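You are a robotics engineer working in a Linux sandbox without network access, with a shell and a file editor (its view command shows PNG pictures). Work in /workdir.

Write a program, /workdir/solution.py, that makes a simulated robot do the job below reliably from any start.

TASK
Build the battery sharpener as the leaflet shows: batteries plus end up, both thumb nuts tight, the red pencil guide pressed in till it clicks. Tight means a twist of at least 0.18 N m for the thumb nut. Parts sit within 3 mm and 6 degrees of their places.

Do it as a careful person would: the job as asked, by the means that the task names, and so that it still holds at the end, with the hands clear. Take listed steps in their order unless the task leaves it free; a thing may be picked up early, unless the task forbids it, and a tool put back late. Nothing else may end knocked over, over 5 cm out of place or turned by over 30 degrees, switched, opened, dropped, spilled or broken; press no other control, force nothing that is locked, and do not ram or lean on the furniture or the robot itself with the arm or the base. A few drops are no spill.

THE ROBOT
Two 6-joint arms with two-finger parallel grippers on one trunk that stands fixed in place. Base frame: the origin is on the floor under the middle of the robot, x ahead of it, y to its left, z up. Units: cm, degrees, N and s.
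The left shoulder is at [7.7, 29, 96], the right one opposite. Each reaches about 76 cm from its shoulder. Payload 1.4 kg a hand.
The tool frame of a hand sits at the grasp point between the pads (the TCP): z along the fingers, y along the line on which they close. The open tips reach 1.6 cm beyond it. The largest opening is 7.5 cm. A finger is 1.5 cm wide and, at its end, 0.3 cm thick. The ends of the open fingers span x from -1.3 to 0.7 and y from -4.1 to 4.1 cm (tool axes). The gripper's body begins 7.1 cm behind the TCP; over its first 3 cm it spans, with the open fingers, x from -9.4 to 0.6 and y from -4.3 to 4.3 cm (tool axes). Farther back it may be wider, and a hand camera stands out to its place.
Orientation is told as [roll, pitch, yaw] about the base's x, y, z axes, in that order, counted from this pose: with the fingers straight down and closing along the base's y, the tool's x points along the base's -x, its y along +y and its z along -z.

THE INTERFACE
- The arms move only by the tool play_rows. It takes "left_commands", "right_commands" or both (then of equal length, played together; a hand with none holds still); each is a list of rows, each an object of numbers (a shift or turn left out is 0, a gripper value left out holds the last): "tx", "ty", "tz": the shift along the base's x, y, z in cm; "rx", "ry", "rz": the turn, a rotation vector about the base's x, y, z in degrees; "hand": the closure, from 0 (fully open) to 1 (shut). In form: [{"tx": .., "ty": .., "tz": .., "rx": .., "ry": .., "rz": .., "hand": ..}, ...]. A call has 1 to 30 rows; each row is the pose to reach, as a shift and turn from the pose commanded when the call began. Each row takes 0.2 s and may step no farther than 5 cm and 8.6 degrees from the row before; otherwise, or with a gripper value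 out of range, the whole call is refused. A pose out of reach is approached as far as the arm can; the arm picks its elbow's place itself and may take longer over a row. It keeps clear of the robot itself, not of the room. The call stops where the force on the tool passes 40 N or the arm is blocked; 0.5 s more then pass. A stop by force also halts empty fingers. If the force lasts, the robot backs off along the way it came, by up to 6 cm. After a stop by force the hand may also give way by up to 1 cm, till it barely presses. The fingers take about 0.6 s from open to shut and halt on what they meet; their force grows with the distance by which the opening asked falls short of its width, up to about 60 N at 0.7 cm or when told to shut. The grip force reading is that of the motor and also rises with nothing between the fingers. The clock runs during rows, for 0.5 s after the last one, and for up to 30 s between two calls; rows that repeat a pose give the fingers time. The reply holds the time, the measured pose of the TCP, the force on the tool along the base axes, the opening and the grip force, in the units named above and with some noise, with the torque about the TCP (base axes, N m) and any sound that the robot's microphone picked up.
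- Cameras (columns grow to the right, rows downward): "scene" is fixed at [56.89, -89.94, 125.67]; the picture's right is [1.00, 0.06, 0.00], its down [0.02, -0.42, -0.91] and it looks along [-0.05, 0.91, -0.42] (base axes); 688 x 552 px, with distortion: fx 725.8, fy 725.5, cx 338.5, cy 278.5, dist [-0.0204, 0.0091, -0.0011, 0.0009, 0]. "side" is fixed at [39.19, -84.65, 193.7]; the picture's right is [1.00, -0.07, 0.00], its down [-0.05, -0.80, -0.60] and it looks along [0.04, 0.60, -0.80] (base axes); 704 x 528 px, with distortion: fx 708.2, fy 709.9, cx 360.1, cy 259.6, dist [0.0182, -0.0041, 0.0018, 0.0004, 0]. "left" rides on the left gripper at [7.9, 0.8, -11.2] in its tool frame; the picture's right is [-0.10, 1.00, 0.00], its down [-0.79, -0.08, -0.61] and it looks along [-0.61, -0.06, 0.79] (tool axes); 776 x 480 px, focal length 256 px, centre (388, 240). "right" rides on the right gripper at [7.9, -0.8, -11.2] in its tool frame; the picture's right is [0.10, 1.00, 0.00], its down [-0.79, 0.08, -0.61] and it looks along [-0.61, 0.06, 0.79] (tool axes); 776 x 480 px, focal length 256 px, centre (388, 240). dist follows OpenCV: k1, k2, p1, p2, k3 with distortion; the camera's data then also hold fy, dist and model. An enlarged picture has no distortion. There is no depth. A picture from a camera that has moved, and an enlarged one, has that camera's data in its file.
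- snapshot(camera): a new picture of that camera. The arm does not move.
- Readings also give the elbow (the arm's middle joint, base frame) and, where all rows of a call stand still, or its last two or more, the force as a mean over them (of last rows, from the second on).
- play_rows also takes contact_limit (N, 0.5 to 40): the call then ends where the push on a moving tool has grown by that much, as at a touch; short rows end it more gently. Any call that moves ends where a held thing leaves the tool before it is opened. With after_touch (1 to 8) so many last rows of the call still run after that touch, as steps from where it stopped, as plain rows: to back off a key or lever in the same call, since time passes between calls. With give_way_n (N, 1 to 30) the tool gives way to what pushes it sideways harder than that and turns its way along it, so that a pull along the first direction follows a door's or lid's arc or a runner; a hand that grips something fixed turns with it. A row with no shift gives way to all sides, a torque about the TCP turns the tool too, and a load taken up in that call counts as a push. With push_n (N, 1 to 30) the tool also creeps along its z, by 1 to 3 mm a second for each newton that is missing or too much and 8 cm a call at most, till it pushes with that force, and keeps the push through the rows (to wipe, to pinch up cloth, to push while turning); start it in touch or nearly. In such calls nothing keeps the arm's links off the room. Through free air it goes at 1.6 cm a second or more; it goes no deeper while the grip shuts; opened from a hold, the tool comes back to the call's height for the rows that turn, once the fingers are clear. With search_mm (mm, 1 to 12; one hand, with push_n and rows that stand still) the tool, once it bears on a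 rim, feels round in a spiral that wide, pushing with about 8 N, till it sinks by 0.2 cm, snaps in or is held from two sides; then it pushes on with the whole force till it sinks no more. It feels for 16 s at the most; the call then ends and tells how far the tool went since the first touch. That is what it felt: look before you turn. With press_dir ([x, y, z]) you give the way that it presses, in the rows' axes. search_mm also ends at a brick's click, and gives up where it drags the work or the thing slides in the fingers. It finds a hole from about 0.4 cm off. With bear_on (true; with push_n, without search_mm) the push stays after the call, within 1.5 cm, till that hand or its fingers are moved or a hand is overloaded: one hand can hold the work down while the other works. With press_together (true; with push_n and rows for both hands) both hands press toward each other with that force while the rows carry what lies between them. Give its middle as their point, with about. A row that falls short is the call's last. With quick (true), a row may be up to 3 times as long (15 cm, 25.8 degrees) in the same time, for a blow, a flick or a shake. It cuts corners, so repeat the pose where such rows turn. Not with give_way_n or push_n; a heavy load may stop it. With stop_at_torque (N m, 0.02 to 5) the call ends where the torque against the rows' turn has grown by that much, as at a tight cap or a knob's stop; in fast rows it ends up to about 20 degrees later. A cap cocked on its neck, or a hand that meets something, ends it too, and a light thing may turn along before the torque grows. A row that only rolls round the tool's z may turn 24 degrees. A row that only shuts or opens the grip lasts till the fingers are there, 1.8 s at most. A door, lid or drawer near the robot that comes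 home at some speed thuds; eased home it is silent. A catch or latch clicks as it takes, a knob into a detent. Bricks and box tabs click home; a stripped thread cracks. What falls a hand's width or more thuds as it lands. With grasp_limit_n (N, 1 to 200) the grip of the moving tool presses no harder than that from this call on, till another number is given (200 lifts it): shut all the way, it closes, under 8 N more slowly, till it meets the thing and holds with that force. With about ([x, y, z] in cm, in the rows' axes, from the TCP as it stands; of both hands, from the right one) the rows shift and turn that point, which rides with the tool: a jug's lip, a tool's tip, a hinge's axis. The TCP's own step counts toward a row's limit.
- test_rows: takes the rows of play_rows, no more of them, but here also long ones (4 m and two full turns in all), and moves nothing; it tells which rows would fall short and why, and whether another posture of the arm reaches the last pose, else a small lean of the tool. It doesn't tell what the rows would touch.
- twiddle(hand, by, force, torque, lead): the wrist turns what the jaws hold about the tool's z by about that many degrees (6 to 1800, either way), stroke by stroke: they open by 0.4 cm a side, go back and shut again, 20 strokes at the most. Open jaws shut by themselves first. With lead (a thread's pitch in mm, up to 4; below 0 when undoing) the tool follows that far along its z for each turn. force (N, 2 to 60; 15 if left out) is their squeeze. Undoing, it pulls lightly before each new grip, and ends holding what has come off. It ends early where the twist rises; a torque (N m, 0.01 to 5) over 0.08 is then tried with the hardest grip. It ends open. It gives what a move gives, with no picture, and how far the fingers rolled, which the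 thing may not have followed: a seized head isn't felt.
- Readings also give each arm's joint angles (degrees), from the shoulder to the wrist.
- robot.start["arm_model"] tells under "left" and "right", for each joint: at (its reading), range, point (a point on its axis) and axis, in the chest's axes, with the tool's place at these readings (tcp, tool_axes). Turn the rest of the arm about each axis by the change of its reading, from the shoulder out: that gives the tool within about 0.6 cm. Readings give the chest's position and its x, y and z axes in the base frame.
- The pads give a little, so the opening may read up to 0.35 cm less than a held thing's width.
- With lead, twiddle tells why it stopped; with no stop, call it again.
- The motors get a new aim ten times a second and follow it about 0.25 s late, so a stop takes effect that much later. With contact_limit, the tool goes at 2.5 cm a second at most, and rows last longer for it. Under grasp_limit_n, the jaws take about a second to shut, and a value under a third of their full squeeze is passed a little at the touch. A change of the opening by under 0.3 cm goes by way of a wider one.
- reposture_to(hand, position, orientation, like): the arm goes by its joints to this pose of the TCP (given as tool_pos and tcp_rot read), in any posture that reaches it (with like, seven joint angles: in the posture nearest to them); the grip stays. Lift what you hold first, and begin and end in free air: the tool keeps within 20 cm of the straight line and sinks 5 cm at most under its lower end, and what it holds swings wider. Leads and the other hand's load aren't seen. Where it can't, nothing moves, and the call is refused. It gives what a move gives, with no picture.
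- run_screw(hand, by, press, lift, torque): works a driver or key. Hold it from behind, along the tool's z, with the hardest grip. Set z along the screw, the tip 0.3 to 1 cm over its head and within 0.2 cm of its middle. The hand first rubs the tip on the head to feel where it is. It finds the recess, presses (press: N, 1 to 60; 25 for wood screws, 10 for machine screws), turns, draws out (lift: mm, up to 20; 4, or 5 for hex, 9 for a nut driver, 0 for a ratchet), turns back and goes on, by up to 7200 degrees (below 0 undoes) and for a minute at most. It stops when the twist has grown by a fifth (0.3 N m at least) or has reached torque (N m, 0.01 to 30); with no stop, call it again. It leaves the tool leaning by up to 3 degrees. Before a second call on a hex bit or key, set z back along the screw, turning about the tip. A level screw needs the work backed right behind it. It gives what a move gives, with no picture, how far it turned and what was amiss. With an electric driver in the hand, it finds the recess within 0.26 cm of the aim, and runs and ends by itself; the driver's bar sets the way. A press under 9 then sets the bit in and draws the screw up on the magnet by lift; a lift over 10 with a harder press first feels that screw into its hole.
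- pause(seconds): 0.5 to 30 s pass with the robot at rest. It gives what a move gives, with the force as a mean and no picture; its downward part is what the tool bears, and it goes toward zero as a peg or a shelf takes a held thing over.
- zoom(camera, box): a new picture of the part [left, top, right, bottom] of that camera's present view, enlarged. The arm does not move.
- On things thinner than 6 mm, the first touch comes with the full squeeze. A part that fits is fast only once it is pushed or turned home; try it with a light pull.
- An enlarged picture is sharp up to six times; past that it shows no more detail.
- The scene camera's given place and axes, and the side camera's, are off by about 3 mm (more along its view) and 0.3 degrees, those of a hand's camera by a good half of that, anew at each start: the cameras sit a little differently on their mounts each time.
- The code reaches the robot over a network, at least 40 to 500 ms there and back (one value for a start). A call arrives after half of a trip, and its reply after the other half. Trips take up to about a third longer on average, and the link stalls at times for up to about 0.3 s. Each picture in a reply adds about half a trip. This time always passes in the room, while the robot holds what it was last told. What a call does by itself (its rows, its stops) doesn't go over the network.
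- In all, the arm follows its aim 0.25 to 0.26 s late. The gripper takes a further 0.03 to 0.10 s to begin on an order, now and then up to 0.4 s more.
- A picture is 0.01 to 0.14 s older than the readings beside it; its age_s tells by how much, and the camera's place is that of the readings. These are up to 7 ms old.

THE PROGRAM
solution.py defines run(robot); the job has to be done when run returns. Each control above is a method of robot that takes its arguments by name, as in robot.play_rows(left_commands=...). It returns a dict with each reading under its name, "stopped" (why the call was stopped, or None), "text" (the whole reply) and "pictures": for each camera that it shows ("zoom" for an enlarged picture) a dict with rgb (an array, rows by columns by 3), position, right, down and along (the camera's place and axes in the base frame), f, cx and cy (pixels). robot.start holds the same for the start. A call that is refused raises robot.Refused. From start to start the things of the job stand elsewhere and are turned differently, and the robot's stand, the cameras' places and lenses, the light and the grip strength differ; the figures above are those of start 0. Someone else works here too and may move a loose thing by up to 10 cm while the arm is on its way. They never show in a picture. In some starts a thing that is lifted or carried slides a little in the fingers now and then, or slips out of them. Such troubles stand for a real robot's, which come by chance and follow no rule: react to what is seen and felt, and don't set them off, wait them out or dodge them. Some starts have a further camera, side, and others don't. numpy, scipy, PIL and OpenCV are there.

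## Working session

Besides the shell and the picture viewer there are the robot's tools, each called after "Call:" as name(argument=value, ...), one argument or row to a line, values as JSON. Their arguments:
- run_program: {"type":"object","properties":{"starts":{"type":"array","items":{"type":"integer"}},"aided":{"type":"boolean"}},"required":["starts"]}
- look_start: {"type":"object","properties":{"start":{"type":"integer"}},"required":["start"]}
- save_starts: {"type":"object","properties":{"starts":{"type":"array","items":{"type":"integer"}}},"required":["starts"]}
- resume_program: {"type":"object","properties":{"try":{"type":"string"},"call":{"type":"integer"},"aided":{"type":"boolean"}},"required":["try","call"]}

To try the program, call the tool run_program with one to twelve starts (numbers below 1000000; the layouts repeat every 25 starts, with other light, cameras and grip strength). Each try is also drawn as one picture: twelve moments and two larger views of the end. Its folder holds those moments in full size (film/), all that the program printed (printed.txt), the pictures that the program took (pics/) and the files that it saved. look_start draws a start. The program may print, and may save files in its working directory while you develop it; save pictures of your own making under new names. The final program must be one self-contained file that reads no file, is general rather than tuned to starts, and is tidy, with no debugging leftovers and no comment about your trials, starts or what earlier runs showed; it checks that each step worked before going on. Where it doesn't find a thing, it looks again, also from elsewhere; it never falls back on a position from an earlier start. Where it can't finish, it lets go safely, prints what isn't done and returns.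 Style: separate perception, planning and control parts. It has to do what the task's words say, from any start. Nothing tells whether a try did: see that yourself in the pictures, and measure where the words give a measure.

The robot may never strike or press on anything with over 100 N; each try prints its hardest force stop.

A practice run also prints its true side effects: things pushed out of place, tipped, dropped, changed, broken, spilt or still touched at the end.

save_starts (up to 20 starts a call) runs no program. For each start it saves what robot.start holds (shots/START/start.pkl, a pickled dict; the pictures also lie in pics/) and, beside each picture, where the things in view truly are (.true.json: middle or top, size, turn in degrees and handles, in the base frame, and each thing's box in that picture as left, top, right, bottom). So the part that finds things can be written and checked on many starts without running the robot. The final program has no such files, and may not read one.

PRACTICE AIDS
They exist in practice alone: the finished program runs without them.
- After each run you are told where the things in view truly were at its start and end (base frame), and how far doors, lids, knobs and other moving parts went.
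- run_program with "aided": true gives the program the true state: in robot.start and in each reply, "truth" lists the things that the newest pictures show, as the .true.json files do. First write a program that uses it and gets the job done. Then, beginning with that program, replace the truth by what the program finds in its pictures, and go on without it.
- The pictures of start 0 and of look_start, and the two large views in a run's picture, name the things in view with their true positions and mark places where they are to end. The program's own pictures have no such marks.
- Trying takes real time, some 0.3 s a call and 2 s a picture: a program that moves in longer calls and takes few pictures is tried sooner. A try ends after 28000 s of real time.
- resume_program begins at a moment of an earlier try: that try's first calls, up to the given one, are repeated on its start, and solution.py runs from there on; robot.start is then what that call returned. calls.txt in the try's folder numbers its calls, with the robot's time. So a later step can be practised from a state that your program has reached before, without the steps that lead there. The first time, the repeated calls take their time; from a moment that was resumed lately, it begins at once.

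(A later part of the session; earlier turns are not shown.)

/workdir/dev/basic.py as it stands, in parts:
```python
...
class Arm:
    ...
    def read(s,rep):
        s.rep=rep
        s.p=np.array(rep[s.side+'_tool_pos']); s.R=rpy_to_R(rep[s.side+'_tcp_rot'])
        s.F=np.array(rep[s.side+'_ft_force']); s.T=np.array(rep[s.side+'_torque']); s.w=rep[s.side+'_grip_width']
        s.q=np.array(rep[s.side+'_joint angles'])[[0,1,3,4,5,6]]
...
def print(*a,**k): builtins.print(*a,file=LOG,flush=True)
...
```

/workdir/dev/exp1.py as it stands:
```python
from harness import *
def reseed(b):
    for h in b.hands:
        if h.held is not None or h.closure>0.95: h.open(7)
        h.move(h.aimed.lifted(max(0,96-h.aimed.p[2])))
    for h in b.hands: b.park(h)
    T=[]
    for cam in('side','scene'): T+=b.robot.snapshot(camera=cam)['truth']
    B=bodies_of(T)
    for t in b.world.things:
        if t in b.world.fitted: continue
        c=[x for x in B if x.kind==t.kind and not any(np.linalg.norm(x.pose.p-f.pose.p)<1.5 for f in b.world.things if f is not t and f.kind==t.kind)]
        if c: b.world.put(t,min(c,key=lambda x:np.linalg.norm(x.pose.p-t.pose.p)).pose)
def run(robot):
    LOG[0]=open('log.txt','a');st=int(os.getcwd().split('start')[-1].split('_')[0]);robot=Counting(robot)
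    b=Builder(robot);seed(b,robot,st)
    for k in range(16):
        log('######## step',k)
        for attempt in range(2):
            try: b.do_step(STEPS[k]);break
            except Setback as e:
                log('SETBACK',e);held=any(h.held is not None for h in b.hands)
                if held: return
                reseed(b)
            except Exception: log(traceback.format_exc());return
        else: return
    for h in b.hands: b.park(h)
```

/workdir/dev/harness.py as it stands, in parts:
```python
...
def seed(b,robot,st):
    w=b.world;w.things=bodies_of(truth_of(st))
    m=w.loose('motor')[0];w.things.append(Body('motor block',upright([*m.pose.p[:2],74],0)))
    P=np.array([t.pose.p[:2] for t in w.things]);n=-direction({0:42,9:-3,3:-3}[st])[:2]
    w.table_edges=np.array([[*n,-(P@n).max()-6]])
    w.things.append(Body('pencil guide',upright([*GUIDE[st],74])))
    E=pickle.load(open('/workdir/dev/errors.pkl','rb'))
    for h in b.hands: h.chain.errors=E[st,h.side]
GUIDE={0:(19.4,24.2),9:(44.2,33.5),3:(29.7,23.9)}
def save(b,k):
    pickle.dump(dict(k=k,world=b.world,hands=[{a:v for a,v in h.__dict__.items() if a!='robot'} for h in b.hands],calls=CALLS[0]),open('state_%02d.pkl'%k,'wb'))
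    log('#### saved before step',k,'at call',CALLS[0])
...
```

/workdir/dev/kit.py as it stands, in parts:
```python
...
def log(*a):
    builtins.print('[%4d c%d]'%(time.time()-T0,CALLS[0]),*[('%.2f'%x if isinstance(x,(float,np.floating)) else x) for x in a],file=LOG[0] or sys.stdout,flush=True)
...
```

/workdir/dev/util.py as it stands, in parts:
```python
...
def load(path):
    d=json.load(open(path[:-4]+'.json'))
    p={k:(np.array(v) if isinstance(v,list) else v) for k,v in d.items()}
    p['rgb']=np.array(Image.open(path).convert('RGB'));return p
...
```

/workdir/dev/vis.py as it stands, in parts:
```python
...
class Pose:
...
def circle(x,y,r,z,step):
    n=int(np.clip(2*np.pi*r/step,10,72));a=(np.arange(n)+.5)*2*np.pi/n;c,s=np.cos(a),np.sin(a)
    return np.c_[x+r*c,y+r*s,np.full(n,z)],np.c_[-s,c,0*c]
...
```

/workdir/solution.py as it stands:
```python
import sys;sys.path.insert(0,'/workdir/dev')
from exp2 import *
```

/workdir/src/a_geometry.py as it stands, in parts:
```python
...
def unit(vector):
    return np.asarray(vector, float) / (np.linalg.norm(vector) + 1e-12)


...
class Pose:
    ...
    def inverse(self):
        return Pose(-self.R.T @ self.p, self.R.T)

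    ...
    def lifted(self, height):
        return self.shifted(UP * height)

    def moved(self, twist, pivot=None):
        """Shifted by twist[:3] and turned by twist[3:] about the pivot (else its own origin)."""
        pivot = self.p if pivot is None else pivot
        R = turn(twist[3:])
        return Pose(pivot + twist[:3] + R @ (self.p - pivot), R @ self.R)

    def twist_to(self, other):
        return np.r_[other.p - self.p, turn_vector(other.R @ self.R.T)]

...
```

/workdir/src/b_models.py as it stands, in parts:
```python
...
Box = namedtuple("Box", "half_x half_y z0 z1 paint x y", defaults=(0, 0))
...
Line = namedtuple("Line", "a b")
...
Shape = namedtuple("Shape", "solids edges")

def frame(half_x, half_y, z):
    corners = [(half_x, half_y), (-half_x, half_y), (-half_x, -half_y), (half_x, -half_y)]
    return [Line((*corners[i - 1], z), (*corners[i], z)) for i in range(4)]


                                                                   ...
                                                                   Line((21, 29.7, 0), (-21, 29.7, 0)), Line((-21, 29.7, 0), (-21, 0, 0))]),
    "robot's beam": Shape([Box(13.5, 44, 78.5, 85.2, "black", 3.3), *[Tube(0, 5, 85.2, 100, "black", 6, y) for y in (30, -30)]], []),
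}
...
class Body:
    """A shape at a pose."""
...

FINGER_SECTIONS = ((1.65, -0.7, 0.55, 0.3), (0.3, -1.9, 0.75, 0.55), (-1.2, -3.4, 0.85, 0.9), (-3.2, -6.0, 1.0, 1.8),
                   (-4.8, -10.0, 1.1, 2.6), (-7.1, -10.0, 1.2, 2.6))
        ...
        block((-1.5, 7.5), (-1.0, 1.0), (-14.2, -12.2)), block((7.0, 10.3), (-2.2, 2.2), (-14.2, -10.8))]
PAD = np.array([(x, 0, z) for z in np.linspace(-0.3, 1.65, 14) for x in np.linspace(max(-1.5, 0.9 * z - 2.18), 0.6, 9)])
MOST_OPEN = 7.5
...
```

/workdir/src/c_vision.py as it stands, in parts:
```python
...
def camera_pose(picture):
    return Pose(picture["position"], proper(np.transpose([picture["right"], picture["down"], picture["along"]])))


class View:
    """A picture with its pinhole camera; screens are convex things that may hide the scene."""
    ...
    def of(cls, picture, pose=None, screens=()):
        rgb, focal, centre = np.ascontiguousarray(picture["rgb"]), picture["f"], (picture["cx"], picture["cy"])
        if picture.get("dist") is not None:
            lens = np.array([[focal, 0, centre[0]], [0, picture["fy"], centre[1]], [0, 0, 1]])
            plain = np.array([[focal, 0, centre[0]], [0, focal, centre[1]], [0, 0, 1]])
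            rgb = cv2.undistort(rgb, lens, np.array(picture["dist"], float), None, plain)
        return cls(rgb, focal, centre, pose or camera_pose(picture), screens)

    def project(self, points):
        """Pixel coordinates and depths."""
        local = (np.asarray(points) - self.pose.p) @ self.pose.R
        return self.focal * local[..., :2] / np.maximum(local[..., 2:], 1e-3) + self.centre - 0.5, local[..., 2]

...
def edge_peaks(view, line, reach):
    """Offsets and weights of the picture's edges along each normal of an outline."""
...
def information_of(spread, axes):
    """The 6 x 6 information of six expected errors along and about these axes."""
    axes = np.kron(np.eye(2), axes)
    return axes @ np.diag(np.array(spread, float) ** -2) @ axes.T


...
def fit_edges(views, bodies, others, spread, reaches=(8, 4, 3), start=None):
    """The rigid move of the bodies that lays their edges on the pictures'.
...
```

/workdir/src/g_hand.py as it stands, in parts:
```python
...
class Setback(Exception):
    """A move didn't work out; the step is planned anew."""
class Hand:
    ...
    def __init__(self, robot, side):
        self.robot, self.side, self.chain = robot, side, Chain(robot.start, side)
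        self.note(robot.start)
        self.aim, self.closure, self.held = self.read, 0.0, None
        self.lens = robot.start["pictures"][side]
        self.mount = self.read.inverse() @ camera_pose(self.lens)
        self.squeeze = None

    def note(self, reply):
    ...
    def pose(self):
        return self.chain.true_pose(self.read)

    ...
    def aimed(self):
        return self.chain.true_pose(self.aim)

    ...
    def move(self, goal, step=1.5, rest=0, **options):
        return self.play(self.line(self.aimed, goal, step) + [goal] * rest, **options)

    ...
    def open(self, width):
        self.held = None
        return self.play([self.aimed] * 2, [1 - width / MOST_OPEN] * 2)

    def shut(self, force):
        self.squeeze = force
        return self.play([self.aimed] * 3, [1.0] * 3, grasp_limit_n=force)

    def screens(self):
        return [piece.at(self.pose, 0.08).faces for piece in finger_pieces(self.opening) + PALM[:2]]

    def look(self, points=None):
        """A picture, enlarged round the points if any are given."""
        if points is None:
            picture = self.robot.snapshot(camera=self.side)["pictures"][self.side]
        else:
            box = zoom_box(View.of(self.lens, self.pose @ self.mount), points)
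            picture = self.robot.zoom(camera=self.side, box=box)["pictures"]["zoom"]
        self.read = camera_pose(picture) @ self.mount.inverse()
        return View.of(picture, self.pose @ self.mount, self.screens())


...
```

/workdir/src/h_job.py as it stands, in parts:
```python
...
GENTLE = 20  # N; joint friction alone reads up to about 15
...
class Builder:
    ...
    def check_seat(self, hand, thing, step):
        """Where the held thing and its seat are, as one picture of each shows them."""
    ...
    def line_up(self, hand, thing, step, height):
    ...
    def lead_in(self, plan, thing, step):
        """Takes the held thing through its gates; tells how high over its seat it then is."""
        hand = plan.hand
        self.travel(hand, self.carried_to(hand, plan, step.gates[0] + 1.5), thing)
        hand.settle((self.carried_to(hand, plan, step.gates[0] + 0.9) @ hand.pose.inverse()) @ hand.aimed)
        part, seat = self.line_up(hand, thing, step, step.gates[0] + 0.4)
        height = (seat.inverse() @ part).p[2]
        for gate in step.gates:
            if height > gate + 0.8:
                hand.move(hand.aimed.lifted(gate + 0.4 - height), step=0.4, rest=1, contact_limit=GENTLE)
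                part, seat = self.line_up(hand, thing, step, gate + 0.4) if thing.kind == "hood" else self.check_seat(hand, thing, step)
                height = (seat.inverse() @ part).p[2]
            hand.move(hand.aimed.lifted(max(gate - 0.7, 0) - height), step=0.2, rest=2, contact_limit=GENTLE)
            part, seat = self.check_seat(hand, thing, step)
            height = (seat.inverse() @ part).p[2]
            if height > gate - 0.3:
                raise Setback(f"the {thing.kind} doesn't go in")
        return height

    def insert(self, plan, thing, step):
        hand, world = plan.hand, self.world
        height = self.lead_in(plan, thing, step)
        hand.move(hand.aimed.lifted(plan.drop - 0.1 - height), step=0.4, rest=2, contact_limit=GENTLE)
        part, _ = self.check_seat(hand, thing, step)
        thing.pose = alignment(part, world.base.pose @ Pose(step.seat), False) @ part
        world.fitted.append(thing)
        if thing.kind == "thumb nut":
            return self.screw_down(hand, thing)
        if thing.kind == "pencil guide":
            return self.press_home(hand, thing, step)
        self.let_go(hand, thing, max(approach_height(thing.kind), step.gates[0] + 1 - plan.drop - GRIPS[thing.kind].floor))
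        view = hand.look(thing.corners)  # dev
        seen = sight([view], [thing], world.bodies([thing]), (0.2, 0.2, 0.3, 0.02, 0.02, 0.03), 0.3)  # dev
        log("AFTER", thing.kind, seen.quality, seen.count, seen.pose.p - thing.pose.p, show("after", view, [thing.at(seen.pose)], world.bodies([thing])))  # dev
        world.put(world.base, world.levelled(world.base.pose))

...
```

Call:
run_program(
  starts=[0,1,2,3,4,5,6,9],
  aided=true,
)

```text
start 0: the program ran to its end; ended at 13 s after 6 calls; force stops 0; side effects: none; picture: runs/012_start0/film.png
truly, at the start (base frame, cm): sharpener base middle [44.9, 5.2, 80.0], turned -24.0 degrees; drive gear middle [24.8, 8.6, 75.7], turned -75.0 degrees; idler gear middle [23.8, 30.6, 74.8], turned -38.0 degrees; spacer middle [31.1, 3.1, 75.0], turned -38.0 degrees; spacer middle [27.8, 16.7, 75.0], turned -27.0 degrees; spacer middle [18.9, 13.0, 75.0], turned -48.0 degrees; gear deck middle [37.0, 26.9, 74.9], turned -28.0 degrees; motor middle [23.6, 39.0, 77.8], turned -38.0 degrees; cutter head middle [41.3, -13.9, 77.0], turned -19.0 degrees; shavings cup middle [51.4, -13.5, 76.7], turned -34.0 degrees; ring gear middle [61.2, -24.9, 74.7], turned -29.0 degrees; battery middle [59.3, 7.2, 76.5], turned -16.0 degrees; battery middle [64.2, 1.7, 76.5], turned -25.0 degrees; sharpener hood middle [75.8, -6.5, 79.4], turned -39.0 degrees; thumb nut middle [63.5, -17.2, 74.7], turned -19.0 degrees; thumb nut middle [70.2, -18.5, 74.7], turned -36.0 degrees
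truly, at the end (base frame, cm): sharpener base middle [44.9, 5.2, 80.0], turned -24.0 degrees; drive gear middle [24.8, 8.6, 75.7], turned -75.0 degrees; idler gear middle [23.8, 30.6, 74.8], turned -38.0 degrees; spacer middle [31.1, 3.1, 75.0], turned -38.0 degrees; spacer middle [27.8, 16.7, 75.0], turned -27.0 degrees; spacer middle [18.9, 13.0, 75.0], turned -48.0 degrees; gear deck middle [37.0, 26.9, 74.9], turned -28.0 degrees; motor middle [23.6, 39.0, 77.8], turned -38.0 degrees; cutter head middle [41.3, -13.9, 77.0], turned -19.0 degrees; shavings cup middle [51.4, -13.5, 76.7], turned -34.0 degrees; ring gear middle [61.2, -24.9, 74.7], turned -29.0 degrees; battery middle [59.3, 7.2, 76.5], turned -16.0 degrees; battery middle [64.2, 1.7, 76.5], turned -25.0 degrees; sharpener hood middle [75.8, -6.5, 79.4], turned -39.0 degrees; thumb nut middle [63.5, -17.2, 74.7], turned -19.0 degrees; thumb nut middle [70.2, -18.5, 74.7], turned -36.0 degrees

start 1: the program ran to its end; ended at 13 s after 6 calls; force stops 0; side effects: none; picture: runs/012_start1/film.png
truly, at the start (base frame, cm): sharpener base middle [46.4, -1.6, 80.0], turned -113.0 degrees; drive gear middle [52.3, 20.4, 75.7], turned -170.0 degrees; idler gear middle [62.8, 22.7, 74.8], turned -109.0 degrees; spacer middle [65.9, 2.2, 75.0], turned -140.0 degrees; spacer middle [55.8, 8.6, 75.0], turned -161.0 degrees; spacer middle [66.0, 18.5, 75.0], turned -132.0 degrees; gear deck middle [74.9, 10.6, 74.9], turned -153.0 degrees; motor middle [80.9, 24.1, 77.8], turned -102.0 degrees; cutter head middle [30.0, 3.1, 77.0], turned -101.0 degrees; shavings cup middle [23.4, -5.4, 76.7], turned -130.0 degrees; ring gear middle [23.5, -18.6, 74.7], turned -123.0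 degrees; battery middle [47.8, -17.6, 76.5], turned -111.0 degrees; battery middle [34.5, -9.5, 76.5], turned -128.0 degrees; sharpener hood middle [38.0, -34.9, 79.4], turned -119.0 degrees; thumb nut middle [31.9, -20.1, 74.7], turned -100.0 degrees; thumb nut middle [21.4, -32.3, 74.7], turned -125.0 degrees
truly, at the end (base frame, cm): sharpener base middle [46.4, -1.6, 80.0], turned -113.0 degrees; drive gear middle [52.3, 20.4, 75.7], turned -170.0 degrees; idler gear middle [62.8, 22.7, 74.8], turned -109.0 degrees; spacer middle [65.9, 2.2, 75.0], turned -140.0 degrees; spacer middle [55.8, 8.6, 75.0], turned -161.0 degrees; spacer middle [66.0, 18.5, 75.0], turned -132.0 degrees; gear deck middle [74.9, 10.6, 74.9], turned -153.0 degrees; motor middle [80.9, 24.1, 77.8], turned -102.0 degrees; cutter head middle [30.0, 3.1, 77.0], turned -101.0 degrees; shavings cup middle [23.4, -5.4, 76.7], turned -130.0 degrees; ring gear middle [23.5, -18.6, 74.7], turned -123.0 degrees; battery middle [47.8, -17.6, 76.5], turned -111.0 degrees; battery middle [34.5, -9.5, 76.5], turned -128.0 degrees; sharpener hood middle [38.0, -34.9, 79.4], turned -119.0 degrees; thumb nut middle [31.9, -20.1, 74.7], turned -100.0 degrees; thumb nut middle [21.4, -32.3, 74.7], turned -125.0 degrees

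start 2: the program ran to its end; ended at 14 s after 6 calls; force stops 0; side effects: none; picture: runs/012_start2/film.png
truly, at the start (base frame, cm): sharpener base middle [53.8, 12.4, 80.0], turned -79.0 degrees; drive gear middle [37.9, 23.6, 75.7], turned -88.0 degrees; idler gear middle [39.8, 47.2, 74.8], turned -98.0 degrees; spacer middle [63.0, 29.7, 75.0], turned -77.0 degrees; spacer middle [40.8, 29.5, 75.0], turned -92.0 degrees; spacer middle [47.0, 37.0, 75.0], turned -109.0 degrees; gear deck middle [60.5, 41.6, 74.9], turned -87.0 degrees; motor middle [54.7, 53.5, 77.8], turned -82.0 degrees; cutter head middle [38.4, 11.8, 77.0], turned -69.0 degrees; shavings cup middle [51.1, -3.0, 76.7], turned -94.0 degrees; ring gear middle [37.3, -5.7, 74.7], turned -110.0 degrees; battery middle [43.4, 10.2, 76.5], turned -94.0 degrees; battery middle [50.2, -10.3, 76.5], turned -85.0 degrees; sharpener hood middle [62.3, -9.3, 79.4], turned -85.0 degrees; thumb nut middle [48.2, -15.4, 74.7], turned -105.0 degrees; thumb nut middle [53.0, -20.7, 74.7], turned -76.0 degrees
truly, at the end (base frame, cm): sharpener base middle [53.8, 12.4, 80.0], turned -79.0 degrees; drive gear middle [37.9, 23.6, 75.7], turned -88.0 degrees; idler gear middle [39.8, 47.2, 74.8], turned -98.0 degrees; spacer middle [63.0, 29.7, 75.0], turned -77.0 degrees; spacer middle [40.8, 29.5, 75.0], turned -92.0 degrees; spacer middle [47.0, 37.0, 75.0], turned -109.0 degrees; gear deck middle [60.5, 41.6, 74.9], turned -87.0 degrees; motor middle [54.7, 53.5, 77.8], turned -82.0 degrees; cutter head middle [38.4, 11.8, 77.0], turned -69.0 degrees; shavings cup middle [51.1, -3.0, 76.7], turned -94.0 degrees; ring gear middle [37.3, -5.7, 74.7], turned -110.0 degrees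; battery middle [43.4, 10.2, 76.5], turned -94.0 degrees; battery middle [50.2, -10.3, 76.5], turned -85.0 degrees; sharpener hood middle [62.3, -9.3, 79.4], turned -85.0 degrees; thumb nut middle [48.2, -15.4, 74.7], turned -105.0 degrees; thumb nut middle [53.0, -20.7, 74.7], turned -76.0 degrees

start 3: the program ran to its end; ended at 14 s after 6 calls; force stops 0; side effects: none; picture: runs/012_start3/film.png
truly, at the start (base frame, cm): sharpener base middle [51.5, -9.6, 80.0], turned -76.0 degrees; drive gear middle [39.7, 5.0, 75.7], turned -84.0 degrees; idler gear middle [29.5, 6.3, 74.8], turned -66.0 degrees; spacer middle [46.0, 6.5, 75.0], turned -82.0 degrees; spacer middle [48.5, 18.3, 75.0], turned -74.0 degrees; spacer middle [35.0, 23.2, 75.0], turned -91.0 degrees; gear deck middle [61.3, 19.5, 74.9], turned -73.0 degrees; motor middle [48.3, 31.7, 77.8], turned -106.0 degrees; cutter head middle [30.4, -19.5, 77.0], turned -62.0 degrees; shavings cup middle [32.7, -34.0, 76.7], turned -69.0 degrees; ring gear middle [33.6, -45.9, 74.7], turned -79.0 degrees; battery middle [57.2, -24.4, 76.5], turned -121.0 degrees; battery middle [45.0, -23.7, 76.5], turned -123.0 degrees; sharpener hood middle [57.3, -38.8, 79.4], turned -74.0 degrees; thumb nut middle [44.4, -34.9, 74.7], turned -78.0 degrees; thumb nut middle [44.4, -45.3, 74.7], turned -71.0 degrees
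truly, at the end (base frame, cm): sharpener base middle [51.5, -9.6, 80.0], turned -76.0 degrees; drive gear middle [39.7, 5.0, 75.7], turned -84.0 degrees; idler gear middle [29.5, 6.3, 74.8], turned -66.0 degrees; spacer middle [46.0, 6.5, 75.0], turned -82.0 degrees; spacer middle [48.5, 18.3, 75.0], turned -74.0 degrees; spacer middle [35.0, 23.2, 75.0], turned -91.0 degrees; gear deck middle [61.3, 19.5, 74.9], turned -73.0 degrees; motor middle [48.3, 31.7, 77.8], turned -106.0 degrees; cutter head middle [30.4, -19.5, 77.0], turned -62.0 degrees; shavings cup middle [32.7, -34.0, 76.7], turned -69.0 degrees; ring gear middle [33.6, -45.9, 74.7], turned -79.0 degrees; battery middle [57.2, -24.4, 76.5], turned -121.0 degrees; battery middle [45.0, -23.7, 76.5], turned -123.0 degrees; sharpener hood middle [57.3, -38.8, 79.4], turned -74.0 degrees; thumb nut middle [44.4, -34.9, 74.7], turned -78.0 degrees; thumb nut middle [44.4, -45.3, 74.7], turned -71.0 degrees

start 4: the program ran to its end; ended at 14 s after 6 calls; force stops 0; side effects: none; picture: runs/012_start4/film.png
truly, at the start (base frame, cm): sharpener base middle [48.8, 5.3, 80.0], turned -61.0 degrees; drive gear middle [27.3, 12.7, 75.7], turned -26.0 degrees; idler gear middle [21.5, 5.9, 74.8], turned -54.0 degrees; spacer middle [37.9, 22.3, 75.0], turned -16.0 degrees; spacer middle [32.2, 22.5, 75.0], turned -69.0 degrees; spacer middle [23.7, 30.0, 75.0], turned -47.0 degrees; gear deck middle [39.8, 32.5, 74.9], turned -61.0 degrees; motor middle [24.1, 39.9, 77.8], turned -59.0 degrees; cutter head middle [43.7, -18.7, 77.0], turned -68.0 degrees; shavings cup middle [57.2, -20.6, 76.7], turned -59.0 degrees; ring gear middle [64.5, -30.5, 74.7], turned -26.0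 degrees; battery middle [44.0, -7.9, 76.5], turned -34.0 degrees; battery middle [58.0, -7.0, 76.5], turned -48.0 degrees; sharpener hood middle [72.0, -8.5, 79.4], turned -39.0 degrees; thumb nut middle [64.9, -17.8, 74.7], turned -45.0 degrees; thumb nut middle [70.6, -22.5, 74.7], turned -24.0 degrees
truly, at the end (base frame, cm): sharpener base middle [48.8, 5.3, 80.0], turned -61.0 degrees; drive gear middle [27.3, 12.7, 75.7], turned -26.0 degrees; idler gear middle [21.5, 5.9, 74.8], turned -54.0 degrees; spacer middle [37.9, 22.3, 75.0], turned -16.0 degrees; spacer middle [32.2, 22.5, 75.0], turned -69.0 degrees; spacer middle [23.7, 30.0, 75.0], turned -47.0 degrees; gear deck middle [39.8, 32.5, 74.9], turned -61.0 degrees; motor middle [24.1, 39.9, 77.8], turned -59.0 degrees; cutter head middle [43.7, -18.7, 77.0], turned -68.0 degrees; shavings cup middle [57.2, -20.6, 76.7], turned -59.0 degrees; ring gear middle [64.5, -30.5, 74.7], turned -26.0 degrees; battery middle [44.0, -7.9, 76.5], turned -34.0 degrees; battery middle [58.0, -7.0, 76.5], turned -48.0 degrees; sharpener hood middle [72.0, -8.5, 79.4], turned -39.0 degrees; thumb nut middle [64.9, -17.8, 74.7], turned -45.0 degrees; thumb nut middle [70.6, -22.5, 74.7], turned -24.0 degrees

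start 5: the program ran to its end; ended at 14 s after 6 calls; force stops 0; side effects: none; picture: runs/012_start5/film.png
truly, at the start (base frame, cm): sharpener base middle [61.3, 0.6, 80.0], turned -94.0 degrees; drive gear middle [45.5, 12.3, 75.7], turned -116.0 degrees; idler gear middle [49.4, 26.6, 74.8], turned -125.0 degrees; spacer middle [50.0, 18.2, 75.0], turned -119.0 degrees; spacer middle [65.8, 12.9, 75.0], turned -55.0 degrees; spacer middle [60.0, 26.6, 75.0], turned -95.0 degrees; gear deck middle [68.3, 23.4, 74.9], turned -78.0 degrees; motor middle [61.0, 39.7, 77.8], turned -58.0 degrees; cutter head middle [47.8, -14.9, 77.0], turned -125.0 degrees; shavings cup middle [46.2, -21.3, 76.7], turned -93.0 degrees; ring gear middle [40.0, -36.2, 74.7], turned -86.0 degrees; battery middle [52.7, -15.5, 76.5], turned -79.0 degrees; battery middle [53.8, -22.2, 76.5], turned -108.0 degrees; sharpener hood middle [68.3, -23.2, 79.4], turned -67.0 degrees; thumb nut middle [53.2, -27.1, 74.7], turned -104.0 degrees; thumb nut middle [52.9, -37.9, 74.7], turned -104.0 degrees
truly, at the end (base frame, cm): sharpener base middle [61.3, 0.6, 80.0], turned -94.0 degrees; drive gear middle [45.5, 12.3, 75.7], turned -116.0 degrees; idler gear middle [49.4, 26.6, 74.8], turned -125.0 degrees; spacer middle [50.0, 18.2, 75.0], turned -119.0 degrees; spacer middle [65.8, 12.9, 75.0], turned -55.0 degrees; spacer middle [60.0, 26.6, 75.0], turned -95.0 degrees; gear deck middle [68.3, 23.4, 74.9], turned -78.0 degrees; motor middle [61.0, 39.7, 77.8], turned -58.0 degrees; cutter head middle [47.8, -14.9, 77.0], turned -125.0 degrees; shavings cup middle [46.2, -21.3, 76.7], turned -93.0 degrees; ring gear middle [40.0, -36.2, 74.7], turned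 -86.0 degrees; battery middle [52.7, -15.5, 76.5], turned -79.0 degrees; battery middle [53.8, -22.2, 76.5], turned -108.0 degrees; sharpener hood middle [68.3, -23.2, 79.4], turned -67.0 degrees; thumb nut middle [53.2, -27.1, 74.7], turned -104.0 degrees; thumb nut middle [52.9, -37.9, 74.7], turned -104.0 degrees

start 6: the program ran to its end; ended at 14 s after 6 calls; force stops 0; side effects: none; picture: runs/012_start6/film.png
truly, at the start (base frame, cm): sharpener base middle [59.4, -1.2, 80.0], turned -93.0 degrees; drive gear middle [48.3, 17.1, 75.7], turned -126.0 degrees; idler gear middle [46.1, 31.9, 74.8], turned -104.0 degrees; spacer middle [54.3, 13.9, 75.0], turned -125.0 degrees; spacer middle [49.3, 23.9, 75.0], turned -80.0 degrees; spacer middle [54.1, 27.4, 75.0], turned -66.0 degrees; gear deck middle [64.3, 24.4, 74.9], turned -83.0 degrees; motor middle [54.2, 36.3, 77.8], turned -95.0 degrees; cutter head middle [50.6, -13.4, 77.0], turned -84.0 degrees; shavings cup middle [44.5, -22.6, 76.7], turned -85.0 degrees; ring gear middle [45.5, -32.9, 74.7], turned -123.0 degrees; battery middle [60.9, -14.5, 76.5], turned -93.0 degrees; battery middle [53.5, -22.9, 76.5], turned -92.0 degrees; sharpener hood middle [68.5, -27.6, 79.4], turned -89.0 degrees; thumb nut middle [56.3, -30.8, 74.7], turned -106.0 degrees; thumb nut middle [54.1, -39.3, 74.7], turned -100.0 degrees
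truly, at the end (base frame, cm): sharpener base middle [59.4, -1.2, 80.0], turned -93.0 degrees; drive gear middle [48.3, 17.1, 75.7], turned -126.0 degrees; idler gear middle [46.1, 31.9, 74.8], turned -104.0 degrees; spacer middle [54.3, 13.9, 75.0], turned -125.0 degrees; spacer middle [49.3, 23.9, 75.0], turned -80.0 degrees; spacer middle [54.1, 27.4, 75.0], turned -66.0 degrees; gear deck middle [64.3, 24.4, 74.9], turned -83.0 degrees; motor middle [54.2, 36.3, 77.8], turned -95.0 degrees; cutter head middle [50.6, -13.4, 77.0], turned -84.0 degrees; shavings cup middle [44.5, -22.6, 76.7], turned -85.0 degrees; ring gear middle [45.5, -32.9, 74.7], turned -123.0 degrees; battery middle [60.9, -14.5, 76.5], turned -93.0 degrees; battery middle [53.5, -22.9, 76.5], turned -92.0 degrees; sharpener hood middle [68.5, -27.6, 79.4], turned -89.0 degrees; thumb nut middle [56.3, -30.8, 74.7], turned -106.0 degrees; thumb nut middle [54.1, -39.3, 74.7], turned -100.0 degrees

start 9: the program ran to its end; ended at 13 s after 6 calls; force stops 0; side effects: none; picture: runs/012_start9/film.png
truly, at the start (base frame, cm): sharpener base middle [56.8, 1.9, 80.0], turned -90.0 degrees; drive gear middle [39.5, 11.0, 75.7], turned -117.0 degrees; idler gear middle [43.7, 21.4, 74.8], turned -128.0 degrees; spacer middle [48.6, 10.6, 75.0], turned -106.0 degrees; spacer middle [62.8, 20.5, 75.0], turned -57.0 degrees; spacer middle [67.4, 21.1, 75.0], turned -70.0 degrees; gear deck middle [64.0, 32.1, 74.9], turned -78.0 degrees; motor middle [51.6, 43.2, 77.8], turned -99.0 degrees; cutter head middle [50.9, -11.0, 77.0], turned -101.0 degrees; shavings cup middle [44.5, -20.5, 76.7], turned -119.0 degrees; ring gear middle [46.4, -28.9, 74.7], turned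 -88.0 degrees; battery middle [57.7, -12.6, 76.5], turned -64.0 degrees; battery middle [52.8, -22.7, 76.5], turned -87.0 degrees; sharpener hood middle [65.0, -25.9, 79.4], turned -89.0 degrees; thumb nut middle [53.4, -30.2, 74.7], turned -115.0 degrees; thumb nut middle [53.2, -38.4, 74.7], turned -91.0 degrees
truly, at the end (base frame, cm): sharpener base middle [56.8, 1.9, 80.0], turned -90.0 degrees; drive gear middle [39.5, 11.0, 75.7], turned -117.0 degrees; idler gear middle [43.7, 21.4, 74.8], turned -128.0 degrees; spacer middle [48.6, 10.6, 75.0], turned -106.0 degrees; spacer middle [62.8, 20.5, 75.0], turned -57.0 degrees; spacer middle [67.4, 21.1, 75.0], turned -70.0 degrees; gear deck middle [64.0, 32.1, 74.9], turned -78.0 degrees; motor middle [51.6, 43.2, 77.8], turned -99.0 degrees; cutter head middle [50.9, -11.0, 77.0], turned -101.0 degrees; shavings cup middle [44.5, -20.5, 76.7], turned -119.0 degrees; ring gear middle [46.4, -28.9, 74.7], turned -88.0 degrees; battery middle [57.7, -12.6, 76.5], turned -64.0 degrees; battery middle [52.8, -22.7, 76.5], turned -87.0 degrees; sharpener hood middle [65.0, -25.9, 79.4], turned -89.0 degrees; thumb nut middle [53.4, -30.2, 74.7], turned -115.0 degrees; thumb nut middle [53.2, -38.4, 74.7], turned -91.0 degrees
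```

```bash
cd /workdir; cat > /tmp/f.py <<'E'
import sys;sys.path.insert(0,'/workdir/dev')
from harness import *
ims=[]
for st,k in ((3,2),(3,3),(0,0),(0,1)):
    d=pickle.load(open(f'runs/012_start{st}/fingers.pkl','rb'))[k]
    v=View(d['rgb'],d['f'],d['c'],Pose(*d['mount']))
    im=(255*(v.rgb/255)**.55).astype(np.uint8).copy()
    for sg in (1,-1):
        for z,back,front,th in FINGER_SECTIONS[:3]:
            for x in (back,front):
                for y in (0,th):
                    p=v.project(np.array([x,sg*(y+d['opening']/2),z]))[0]
                    cv2.circle(im,tuple(np.rint(p).astype(int)),2,(255,255,0) if x==front else (255,0,0),-1)
    print(d['f'],d['opening'],d['mount'][0])
    ims.append(im[::-1,::-1])
Image.fromarray(np.vstack([np.hstack(ims[:2]),np.hstack(ims[2:])])).save('/tmp/m.png')
E
python3 /tmp/f.py
```

```text
891.0 7.5 [  7.95  -0.77 -11.22]
891.0 0.0 [  7.95  -0.77 -11.22]
884.6 7.51 [  7.91   0.78 -11.16]
884.6 0.0 [  7.91   0.78 -11.16]
```

View /tmp/m.png

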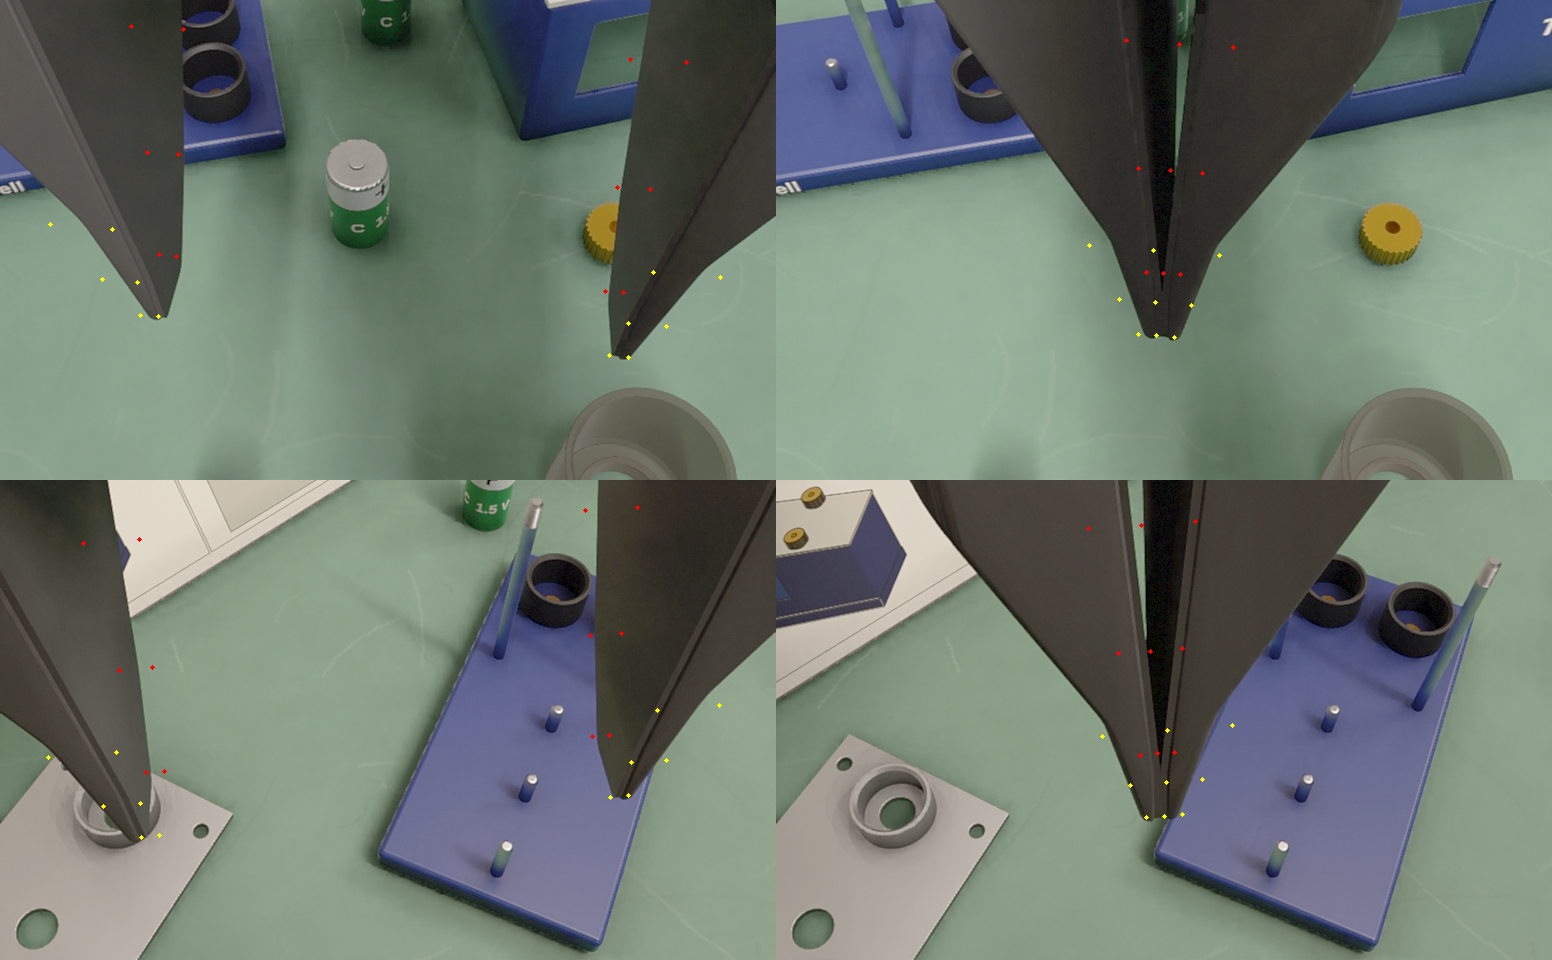

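```bash
cd /workdir; cat > /tmp/f.py <<'E'
import sys;sys.path.insert(0,'/workdir/dev')
from harness import *
from scipy.optimize import least_squares
D=[d for st in (0,1,2,3,4,5,6,9) for d in pickle.load(open(f'runs/012_start{st}/fingers.pkl','rb'))]
V=[View(d['rgb'],d['f'],d['c'],Pose(*d['mount'])) for d in D]
N=len(D)//2
# corners: A tip inner near, B tip outer near, C bend, E above bend, F tip inner far, G pad far
P0=np.array([(0.55,0.0,1.6),(0.55,0.27,1.6),(0.85,0.72,-1.45),(1.0,1.6,-3.2),(-0.8,0,1.6),(-2.4,0,0.0)])
L=[(0,1,4),(1,2,14),(2,3,10),(0,4,8),(4,5,8)]
sp=np.array([(.3,.02,.01),(.3,.1,.01),(.3,.3,.5),(.3,.5,.1),(.5,.02,.05),(.5,.03,.2)])
def pts(P,opening):
    out=[];tan=[]
    for sg in (1,-1):
        Q=(P+[0,opening/2,0])*[1,sg,1]
        for a,b,n in (L if opening>3 else L[:3]):
            t=(np.arange(n)+1)/(n+1);out.append(Q[a]+np.outer(t,Q[b]-Q[a]));tan.append(np.tile(unit(Q[b]-Q[a]),(n,1)))
    return np.vstack(out),np.vstack(tan)
def proj(i,tw,X):
    v=V[i];v.pose=Pose(*D[i]['mount'])@Pose().moved(tw);return v.project(X)[0]
x=np.r_[P0.ravel(),np.zeros(6*N)]
cs=np.array([.17,.17,.4,.003,.003,.003])
for it,reach in enumerate((26,20,14,10,7,5,4,3,3)):
    P=x[:18].reshape(6,3);T=x[18:].reshape(N,6);C=[]
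    for i,d in enumerate(D):
        X,tn=pts(P,d['opening']);px=proj(i,T[i//2],X);al=proj(i,T[i//2],X+.01*tn)-px
        nr=np.c_[-al[:,1],al[:,0]];nr/=np.linalg.norm(nr,axis=1,keepdims=True)
        off,st=edge_peaks(V[i],Outline(None,px,nr,None,None,None),reach)
        w=st**3*np.exp(-.5*(off/reach)**2);k=w.argmax(1);r=np.arange(len(k))
        C.append((px+nr*off[r,k][:,None],nr,st[r,k]>.5))
    def res(x):
        P=x[:18].reshape(6,3);T=x[18:].reshape(N,6);R=[]
        for i,d in enumerate(D):
            e=((proj(i,T[i//2],pts(P,d['opening'])[0])-C[i][0])*C[i][1]).sum(1)*C[i][2]
            s=max(.7,reach/5);R.append(np.sign(e)*np.sqrt(np.log1p((e/s)**2)))
        return np.r_[np.concatenate(R),((P-P0)/sp).ravel(),(T/cs).ravel()]
    s=least_squares(res,x,x_scale=np.r_[sp.ravel(),np.tile(cs,N)],max_nfev=8);x=s.x
    print(reach,np.median(abs(s.fun[:-len(x)])))
print(x[:18].reshape(6,3));T=x[18:].reshape(N,6);print(T*[1,1,1,57,57,57]);print(T.mean(0),T.std(0))
ims=[]
for i in (14,15,0,1):
    im=(255*(V[i].rgb/255)**.55).astype(np.uint8).copy()
    for p in proj(i,T[i//2],pts(x[:18].reshape(6,3),D[i]['opening'])[0]): cv2.circle(im,tuple(np.rint(p).astype(int)),1,(255,255,0),-1)
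    ims.append(im[::-1,::-1])
Image.fromarray(np.vstack([np.hstack(ims[:2]),np.hstack(ims[2:])])).save('/tmp/m.png')
E
time python3 /tmp/f.py
```

```text
26 0.1133072602088876
20 0.08947327185525221
14 0.09716773739773216
10 0.09917912832422782
7 0.11554683952778172
5 0.13144939618669055
4 0.14997842313140583
3 0.16281840374073772
3 0.16246586133311133
[[ 0.56  0.01  1.59]
 [ 0.64  0.27  1.61]
 [ 0.64  0.76 -1.19]
 [ 0.68  1.58 -3.2 ]
 [-0.48  0.01  1.57]
 [-1.95  0.01 -0.06]]
[[-0.08  0.02  0.34  0.15 -0.03  0.06]
 [ 0.16 -0.19 -0.17 -0.09 -0.03  0.26]
 [ 0.16  0.06 -0.19 -0.09 -0.05 -0.07]
 [-0.05  0.04  0.1   0.02 -0.33  0.05]
 [ 0.01 -0.06 -0.03  0.11  0.09 -0.07]
 [-0.13 -0.04  0.28  0.1  -0.07 -0.06]
 [-0.1   0.07 -0.16  0.05  0.06  0.19]
 [ 0.14  0.07 -0.35  0.02 -0.16  0.09]
 [-0.02 -0.04  0.43  0.07 -0.04 -0.08]
 [-0.09  0.04  0.06 -0.06 -0.05 -0.04]
 [ 0.14  0.12 -0.16  0.01  0.19 -0.02]
 [ 0.25 -0.03  0.37  0.05  0.19  0.08]
 [-0.19 -0.1  -0.31  0.04  0.08 -0.  ]
 [-0.1  -0.05 -0.06 -0.08  0.05  0.11]
 [-0.05  0.08  0.3  -0.16  0.1  -0.01]
 [-0.16 -0.08 -0.09 -0.05 -0.17 -0.08]]
[-0.01 -0.01  0.02  0.   -0.    0.  ] [0.13 0.08 0.25 0.   0.   0.  ]
real	1m53.033s
user	1m23.394s
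sys	0m25.545s
```

View /tmp/m.png

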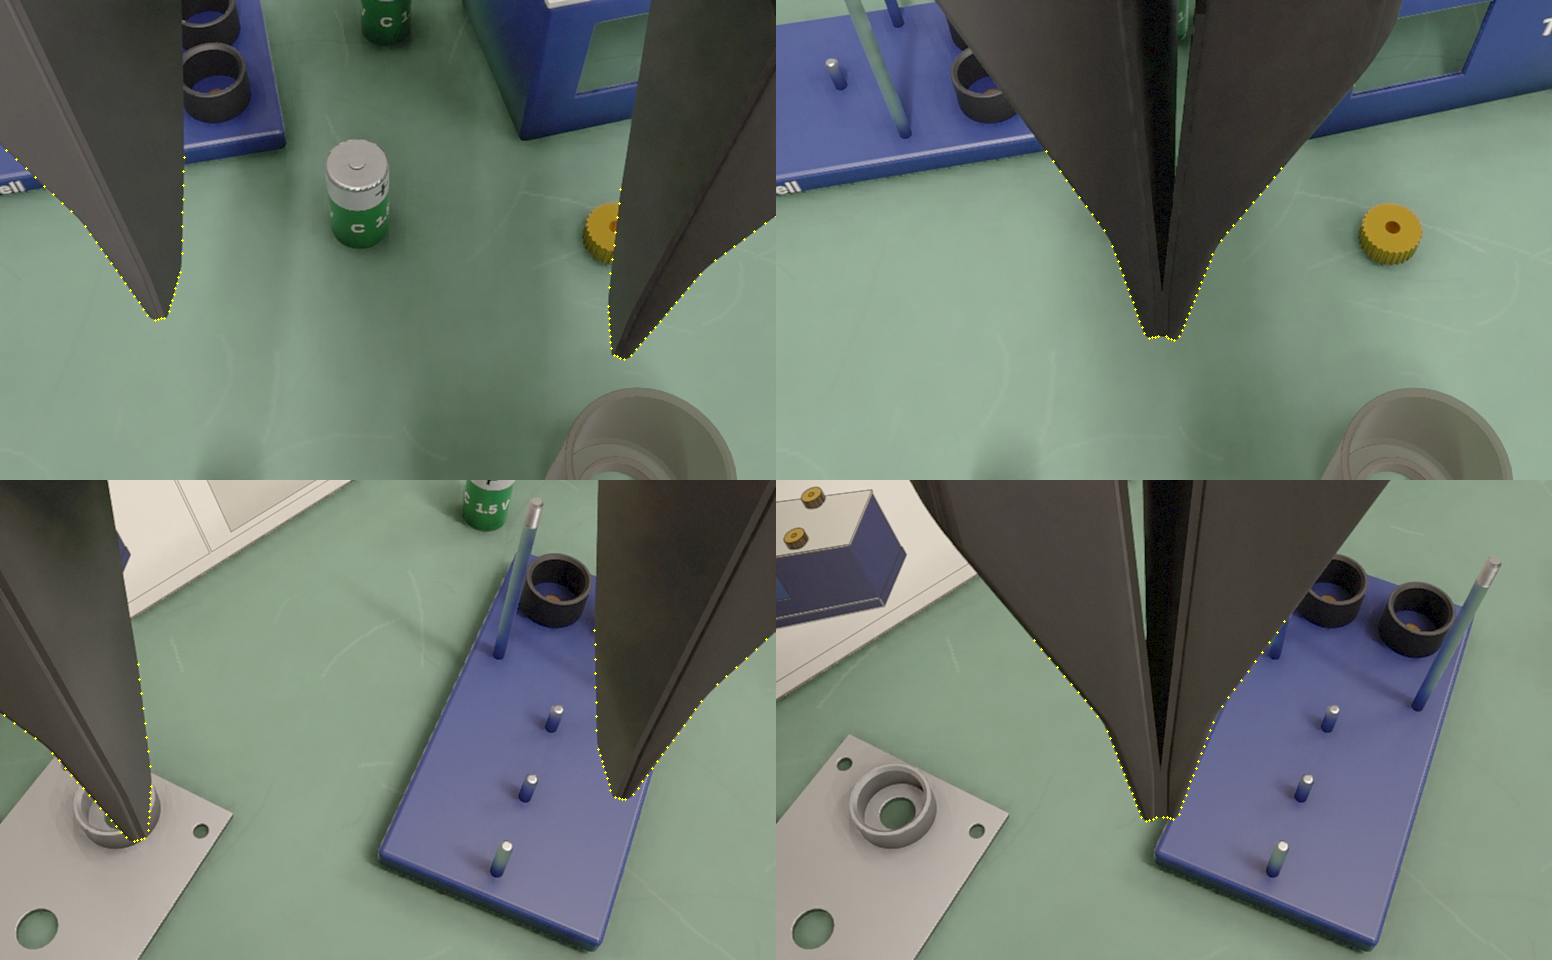

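```bash
cd /workdir; python3 - <<'E'
s=open('src/b_models.py').read()
s=s.replace('''    "robot's beam": Shape(''','''    "fingertip": Shape(
        [Box(0.4, 0.05, 0, 1.2, "black", 0, 0.15)],
        polyline((-1.95, 0.01, -0.06), (-0.48, 0.01, 1.57), (0.56, 0.01, 1.59), (0.64, 0.27, 1.61), (0.64, 0.76, -1.19),
                 (0.68, 1.58, -3.2))),
    "robot's beam": Shape(''')
s=s.replace('''def frame(half_x, half_y, z):
    corners = [(half_x, half_y), (-half_x, half_y), (-half_x, -half_y), (half_x, -half_y)]
    return [Line((*corners[i - 1], z), (*corners[i], z)) for i in range(4)]
''','''def polyline(*corners):
    return [Line(a, b) for a, b in zip(corners, corners[1:])]


def frame(half_x, half_y, z):
    return polyline(*[(a * half_x, b * half_y, z) for a, b in ((1, 1), (-1, 1), (-1, -1), (1, -1), (1, 1))])
''')
s=s.replace('''FINGER_SECTIONS = ((1.65, -0.7, 0.55, 0.3), (0.3, -1.9, 0.75, 0.55), (-1.2, -3.4, 0.85, 0.9), (-3.2, -6.0, 1.0, 1.8),''','''FINGER_SECTIONS = ((1.62, -0.55, 0.63, 0.3), (0.3, -1.75, 0.68, 0.53), (-1.2, -3.3, 0.7, 0.8), (-3.2, -6.0, 0.8, 1.7),''')
s=s.replace('''for z in np.linspace(-0.3, 1.65, 14) for x in np.linspace(max(-1.5, 0.9 * z - 2.18), 0.6, 9)])''','''for z in np.linspace(-0.3, 1.6, 14) for x in np.linspace(max(-1.5, 0.9 * z - 1.92), 0.6, 9)])''')
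open('src/b_models.py','w').write(s)
s=open('src/c_vision.py').read()
s+='''

def fit_mount(view, opening):
    """The camera's pose on the gripper, from a view of the open fingers that is posed in the tool's frame."""
    fingers = [Body("fingertip", Pose((0, sign * opening / 2, 0), np.diag([1, sign, 1]))) for sign in (1, -1)]
    prior = information_of((0.2, 0.2, 0.4, 0.003, 0.003, 0.003), view.pose.R)
    starts = [np.r_[view.pose.R @ shift, 0, 0, 0] for shift in itertools.product((-0.2, 0.2), (-0.15, 0.15), (-0.3, 0.3))]
    fit = max((fit_edges([view], fingers, [], prior, (14, 8, 4, 3), start) for start in starts), key=lambda f: f.quality)
    return fit.move.inverse() @ view.pose, fit.quality
'''
open('src/c_vision.py','w').write(s)
s=open('src/g_hand.py').read()
s=s.replace('''        self.mount = self.read.inverse() @ camera_pose(self.lens)
        self.squeeze = None
''','''        self.mount = self.told_mount = self.read.inverse() @ camera_pose(self.lens)
''')
s=s.replace("        self.squeeze = force\n","")
s=s.replace('''        self.read = camera_pose(picture) @ self.mount.inverse()
        return View.of(picture, self.pose @ self.mount, self.screens())
''','''        self.read = camera_pose(picture) @ self.told_mount.inverse()
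        return View.of(picture, self.pose @ self.mount, self.screens())

    def find_mount(self):
        """Measures how the camera sits on the gripper; tells whether the fingers were plain to see."""
        view = self.look(self.pose(list(itertools.product((-2.5, 1), (-5, 5), (-1, 2.2)))))
        mount, quality = fit_mount(View(view.rgb, view.focal, view.centre, self.told_mount), self.opening)
        log("mount", self.side, quality, self.told_mount.twist_to(mount) * [1, 1, 1, 57, 57, 57])  # dev
        if quality > 0.7:
            self.mount = mount
        return quality > 0.7
''')
open('src/g_hand.py','w').write(s)
s=open('dev/harness.py').read()
s=s.replace("    for h in b.hands: h.chain.errors=E[st,h.side]\n","""    for h in b.hands:
        e=E[st,h.side].copy()
        if hasattr(robot,'zoom'):
            h.find_mount();e[16:22]=Pose().twist_to(Pose().moved(e[16:22])@h.told_mount@h.mount.inverse())
        h.chain.errors=e
""")
open('dev/harness.py','w').write(s)
E
cat > /tmp/f.py <<'E'
import sys;sys.path.insert(0,'/workdir/dev')
from harness import *
for st in (0,1,2,3,4,5,6,9):
  for d in pickle.load(open(f'runs/012_start{st}/fingers.pkl','rb'))[::2]:
    t=time.time();m=Pose(*d['mount']);p,q=fit_mount(View(d['rgb'],d['f'],d['c'],m),d['opening'])
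    print(st,Pose().twist_to(m.inverse()@p)*[1,1,1,57,57,57],round(q,2),round(time.time()-t,1))
E
python3 /tmp/f.py
echo "import sys;sys.path.insert(0,'/workdir/dev')
from exp1 import *" > solution.py
```

```text
0 [-0.06  0.04  0.34  0.23 -0.1   0.08] 0.87 2.2
0 [ 0.18 -0.19 -0.17 -0.09 -0.12  0.25] 0.84 0.2
1 [ 0.16  0.09 -0.2   0.03 -0.05 -0.05] 0.8 0.2
1 [-0.08  0.07  0.1   0.12 -0.2   0.04] 0.85 0.2
2 [ 0.01 -0.05 -0.03  0.13  0.1  -0.06] 0.88 0.2
2 [-0.18 -0.04  0.29  0.09  0.09 -0.05] 0.84 0.2
3 [-0.09  0.09 -0.15  0.11  0.03  0.19] 0.9 0.2
3 [ 0.11  0.08 -0.35  0.06 -0.05  0.04] 0.89 0.2
4 [-0.01 -0.02  0.43  0.16 -0.06 -0.06] 0.89 0.2
4 [-0.08  0.07  0.06  0.02 -0.06 -0.04] 0.87 0.2
5 [ 0.19  0.14 -0.15  0.1   0.03  0.  ] 0.9 0.2
5 [ 0.27 -0.    0.38  0.16  0.1   0.09] 0.9 0.2
6 [-0.18 -0.09 -0.3   0.07  0.03  0.02] 0.89 0.2
6 [-0.1  -0.02 -0.06  0.02  0.07  0.12] 0.88 0.2
9 [-0.03  0.14  0.3   0.04  0.01  0.  ] 0.9 0.2
9 [-0.2  -0.05 -0.09  0.06 -0.02 -0.1 ] 0.86 0.2
```

```bash
cd /workdir; python3 - <<'E'
s=open('src/h_job.py').read()
old=s[s.index("        for gate in step.gates:\n"):s.index("    def insert(")]
new='''        for gate in step.gates:
            if height > gate + 0.8:
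                hand.move(hand.aimed.lifted(gate + 0.4 - height), step=0.4, rest=1, contact_limit=GENTLE)
                part, seat = self.line_up(hand, thing, step, gate + 0.4) if thing.kind == "hood" else self.check_seat(hand, thing, step)
                height = (seat.inverse() @ part).p[2]
            for _ in range(4):
                hand.move(hand.aimed.lifted(max(gate - 0.7, 0) - height), step=0.2, rest=2, contact_limit=GENTLE)
                part, seat = self.check_seat(hand, thing, step)
                height = (seat.inverse() @ part).p[2]
                if height < gate - 0.3:
                    break
                log("RETRY gate", gate, height)  # dev
                hand.move(hand.pose.lifted(gate + 0.6 - height), step=0.3, rest=1)
                part, seat = self.line_up(hand, thing, step, gate + 0.4)
                height = (seat.inverse() @ part).p[2]
            else:
                raise Setback(f"the {thing.kind} doesn't go in")
        return height

'''
s=s.replace(old,new)
open('src/h_job.py','w').write(s)
E
```

```text
(no output)
```

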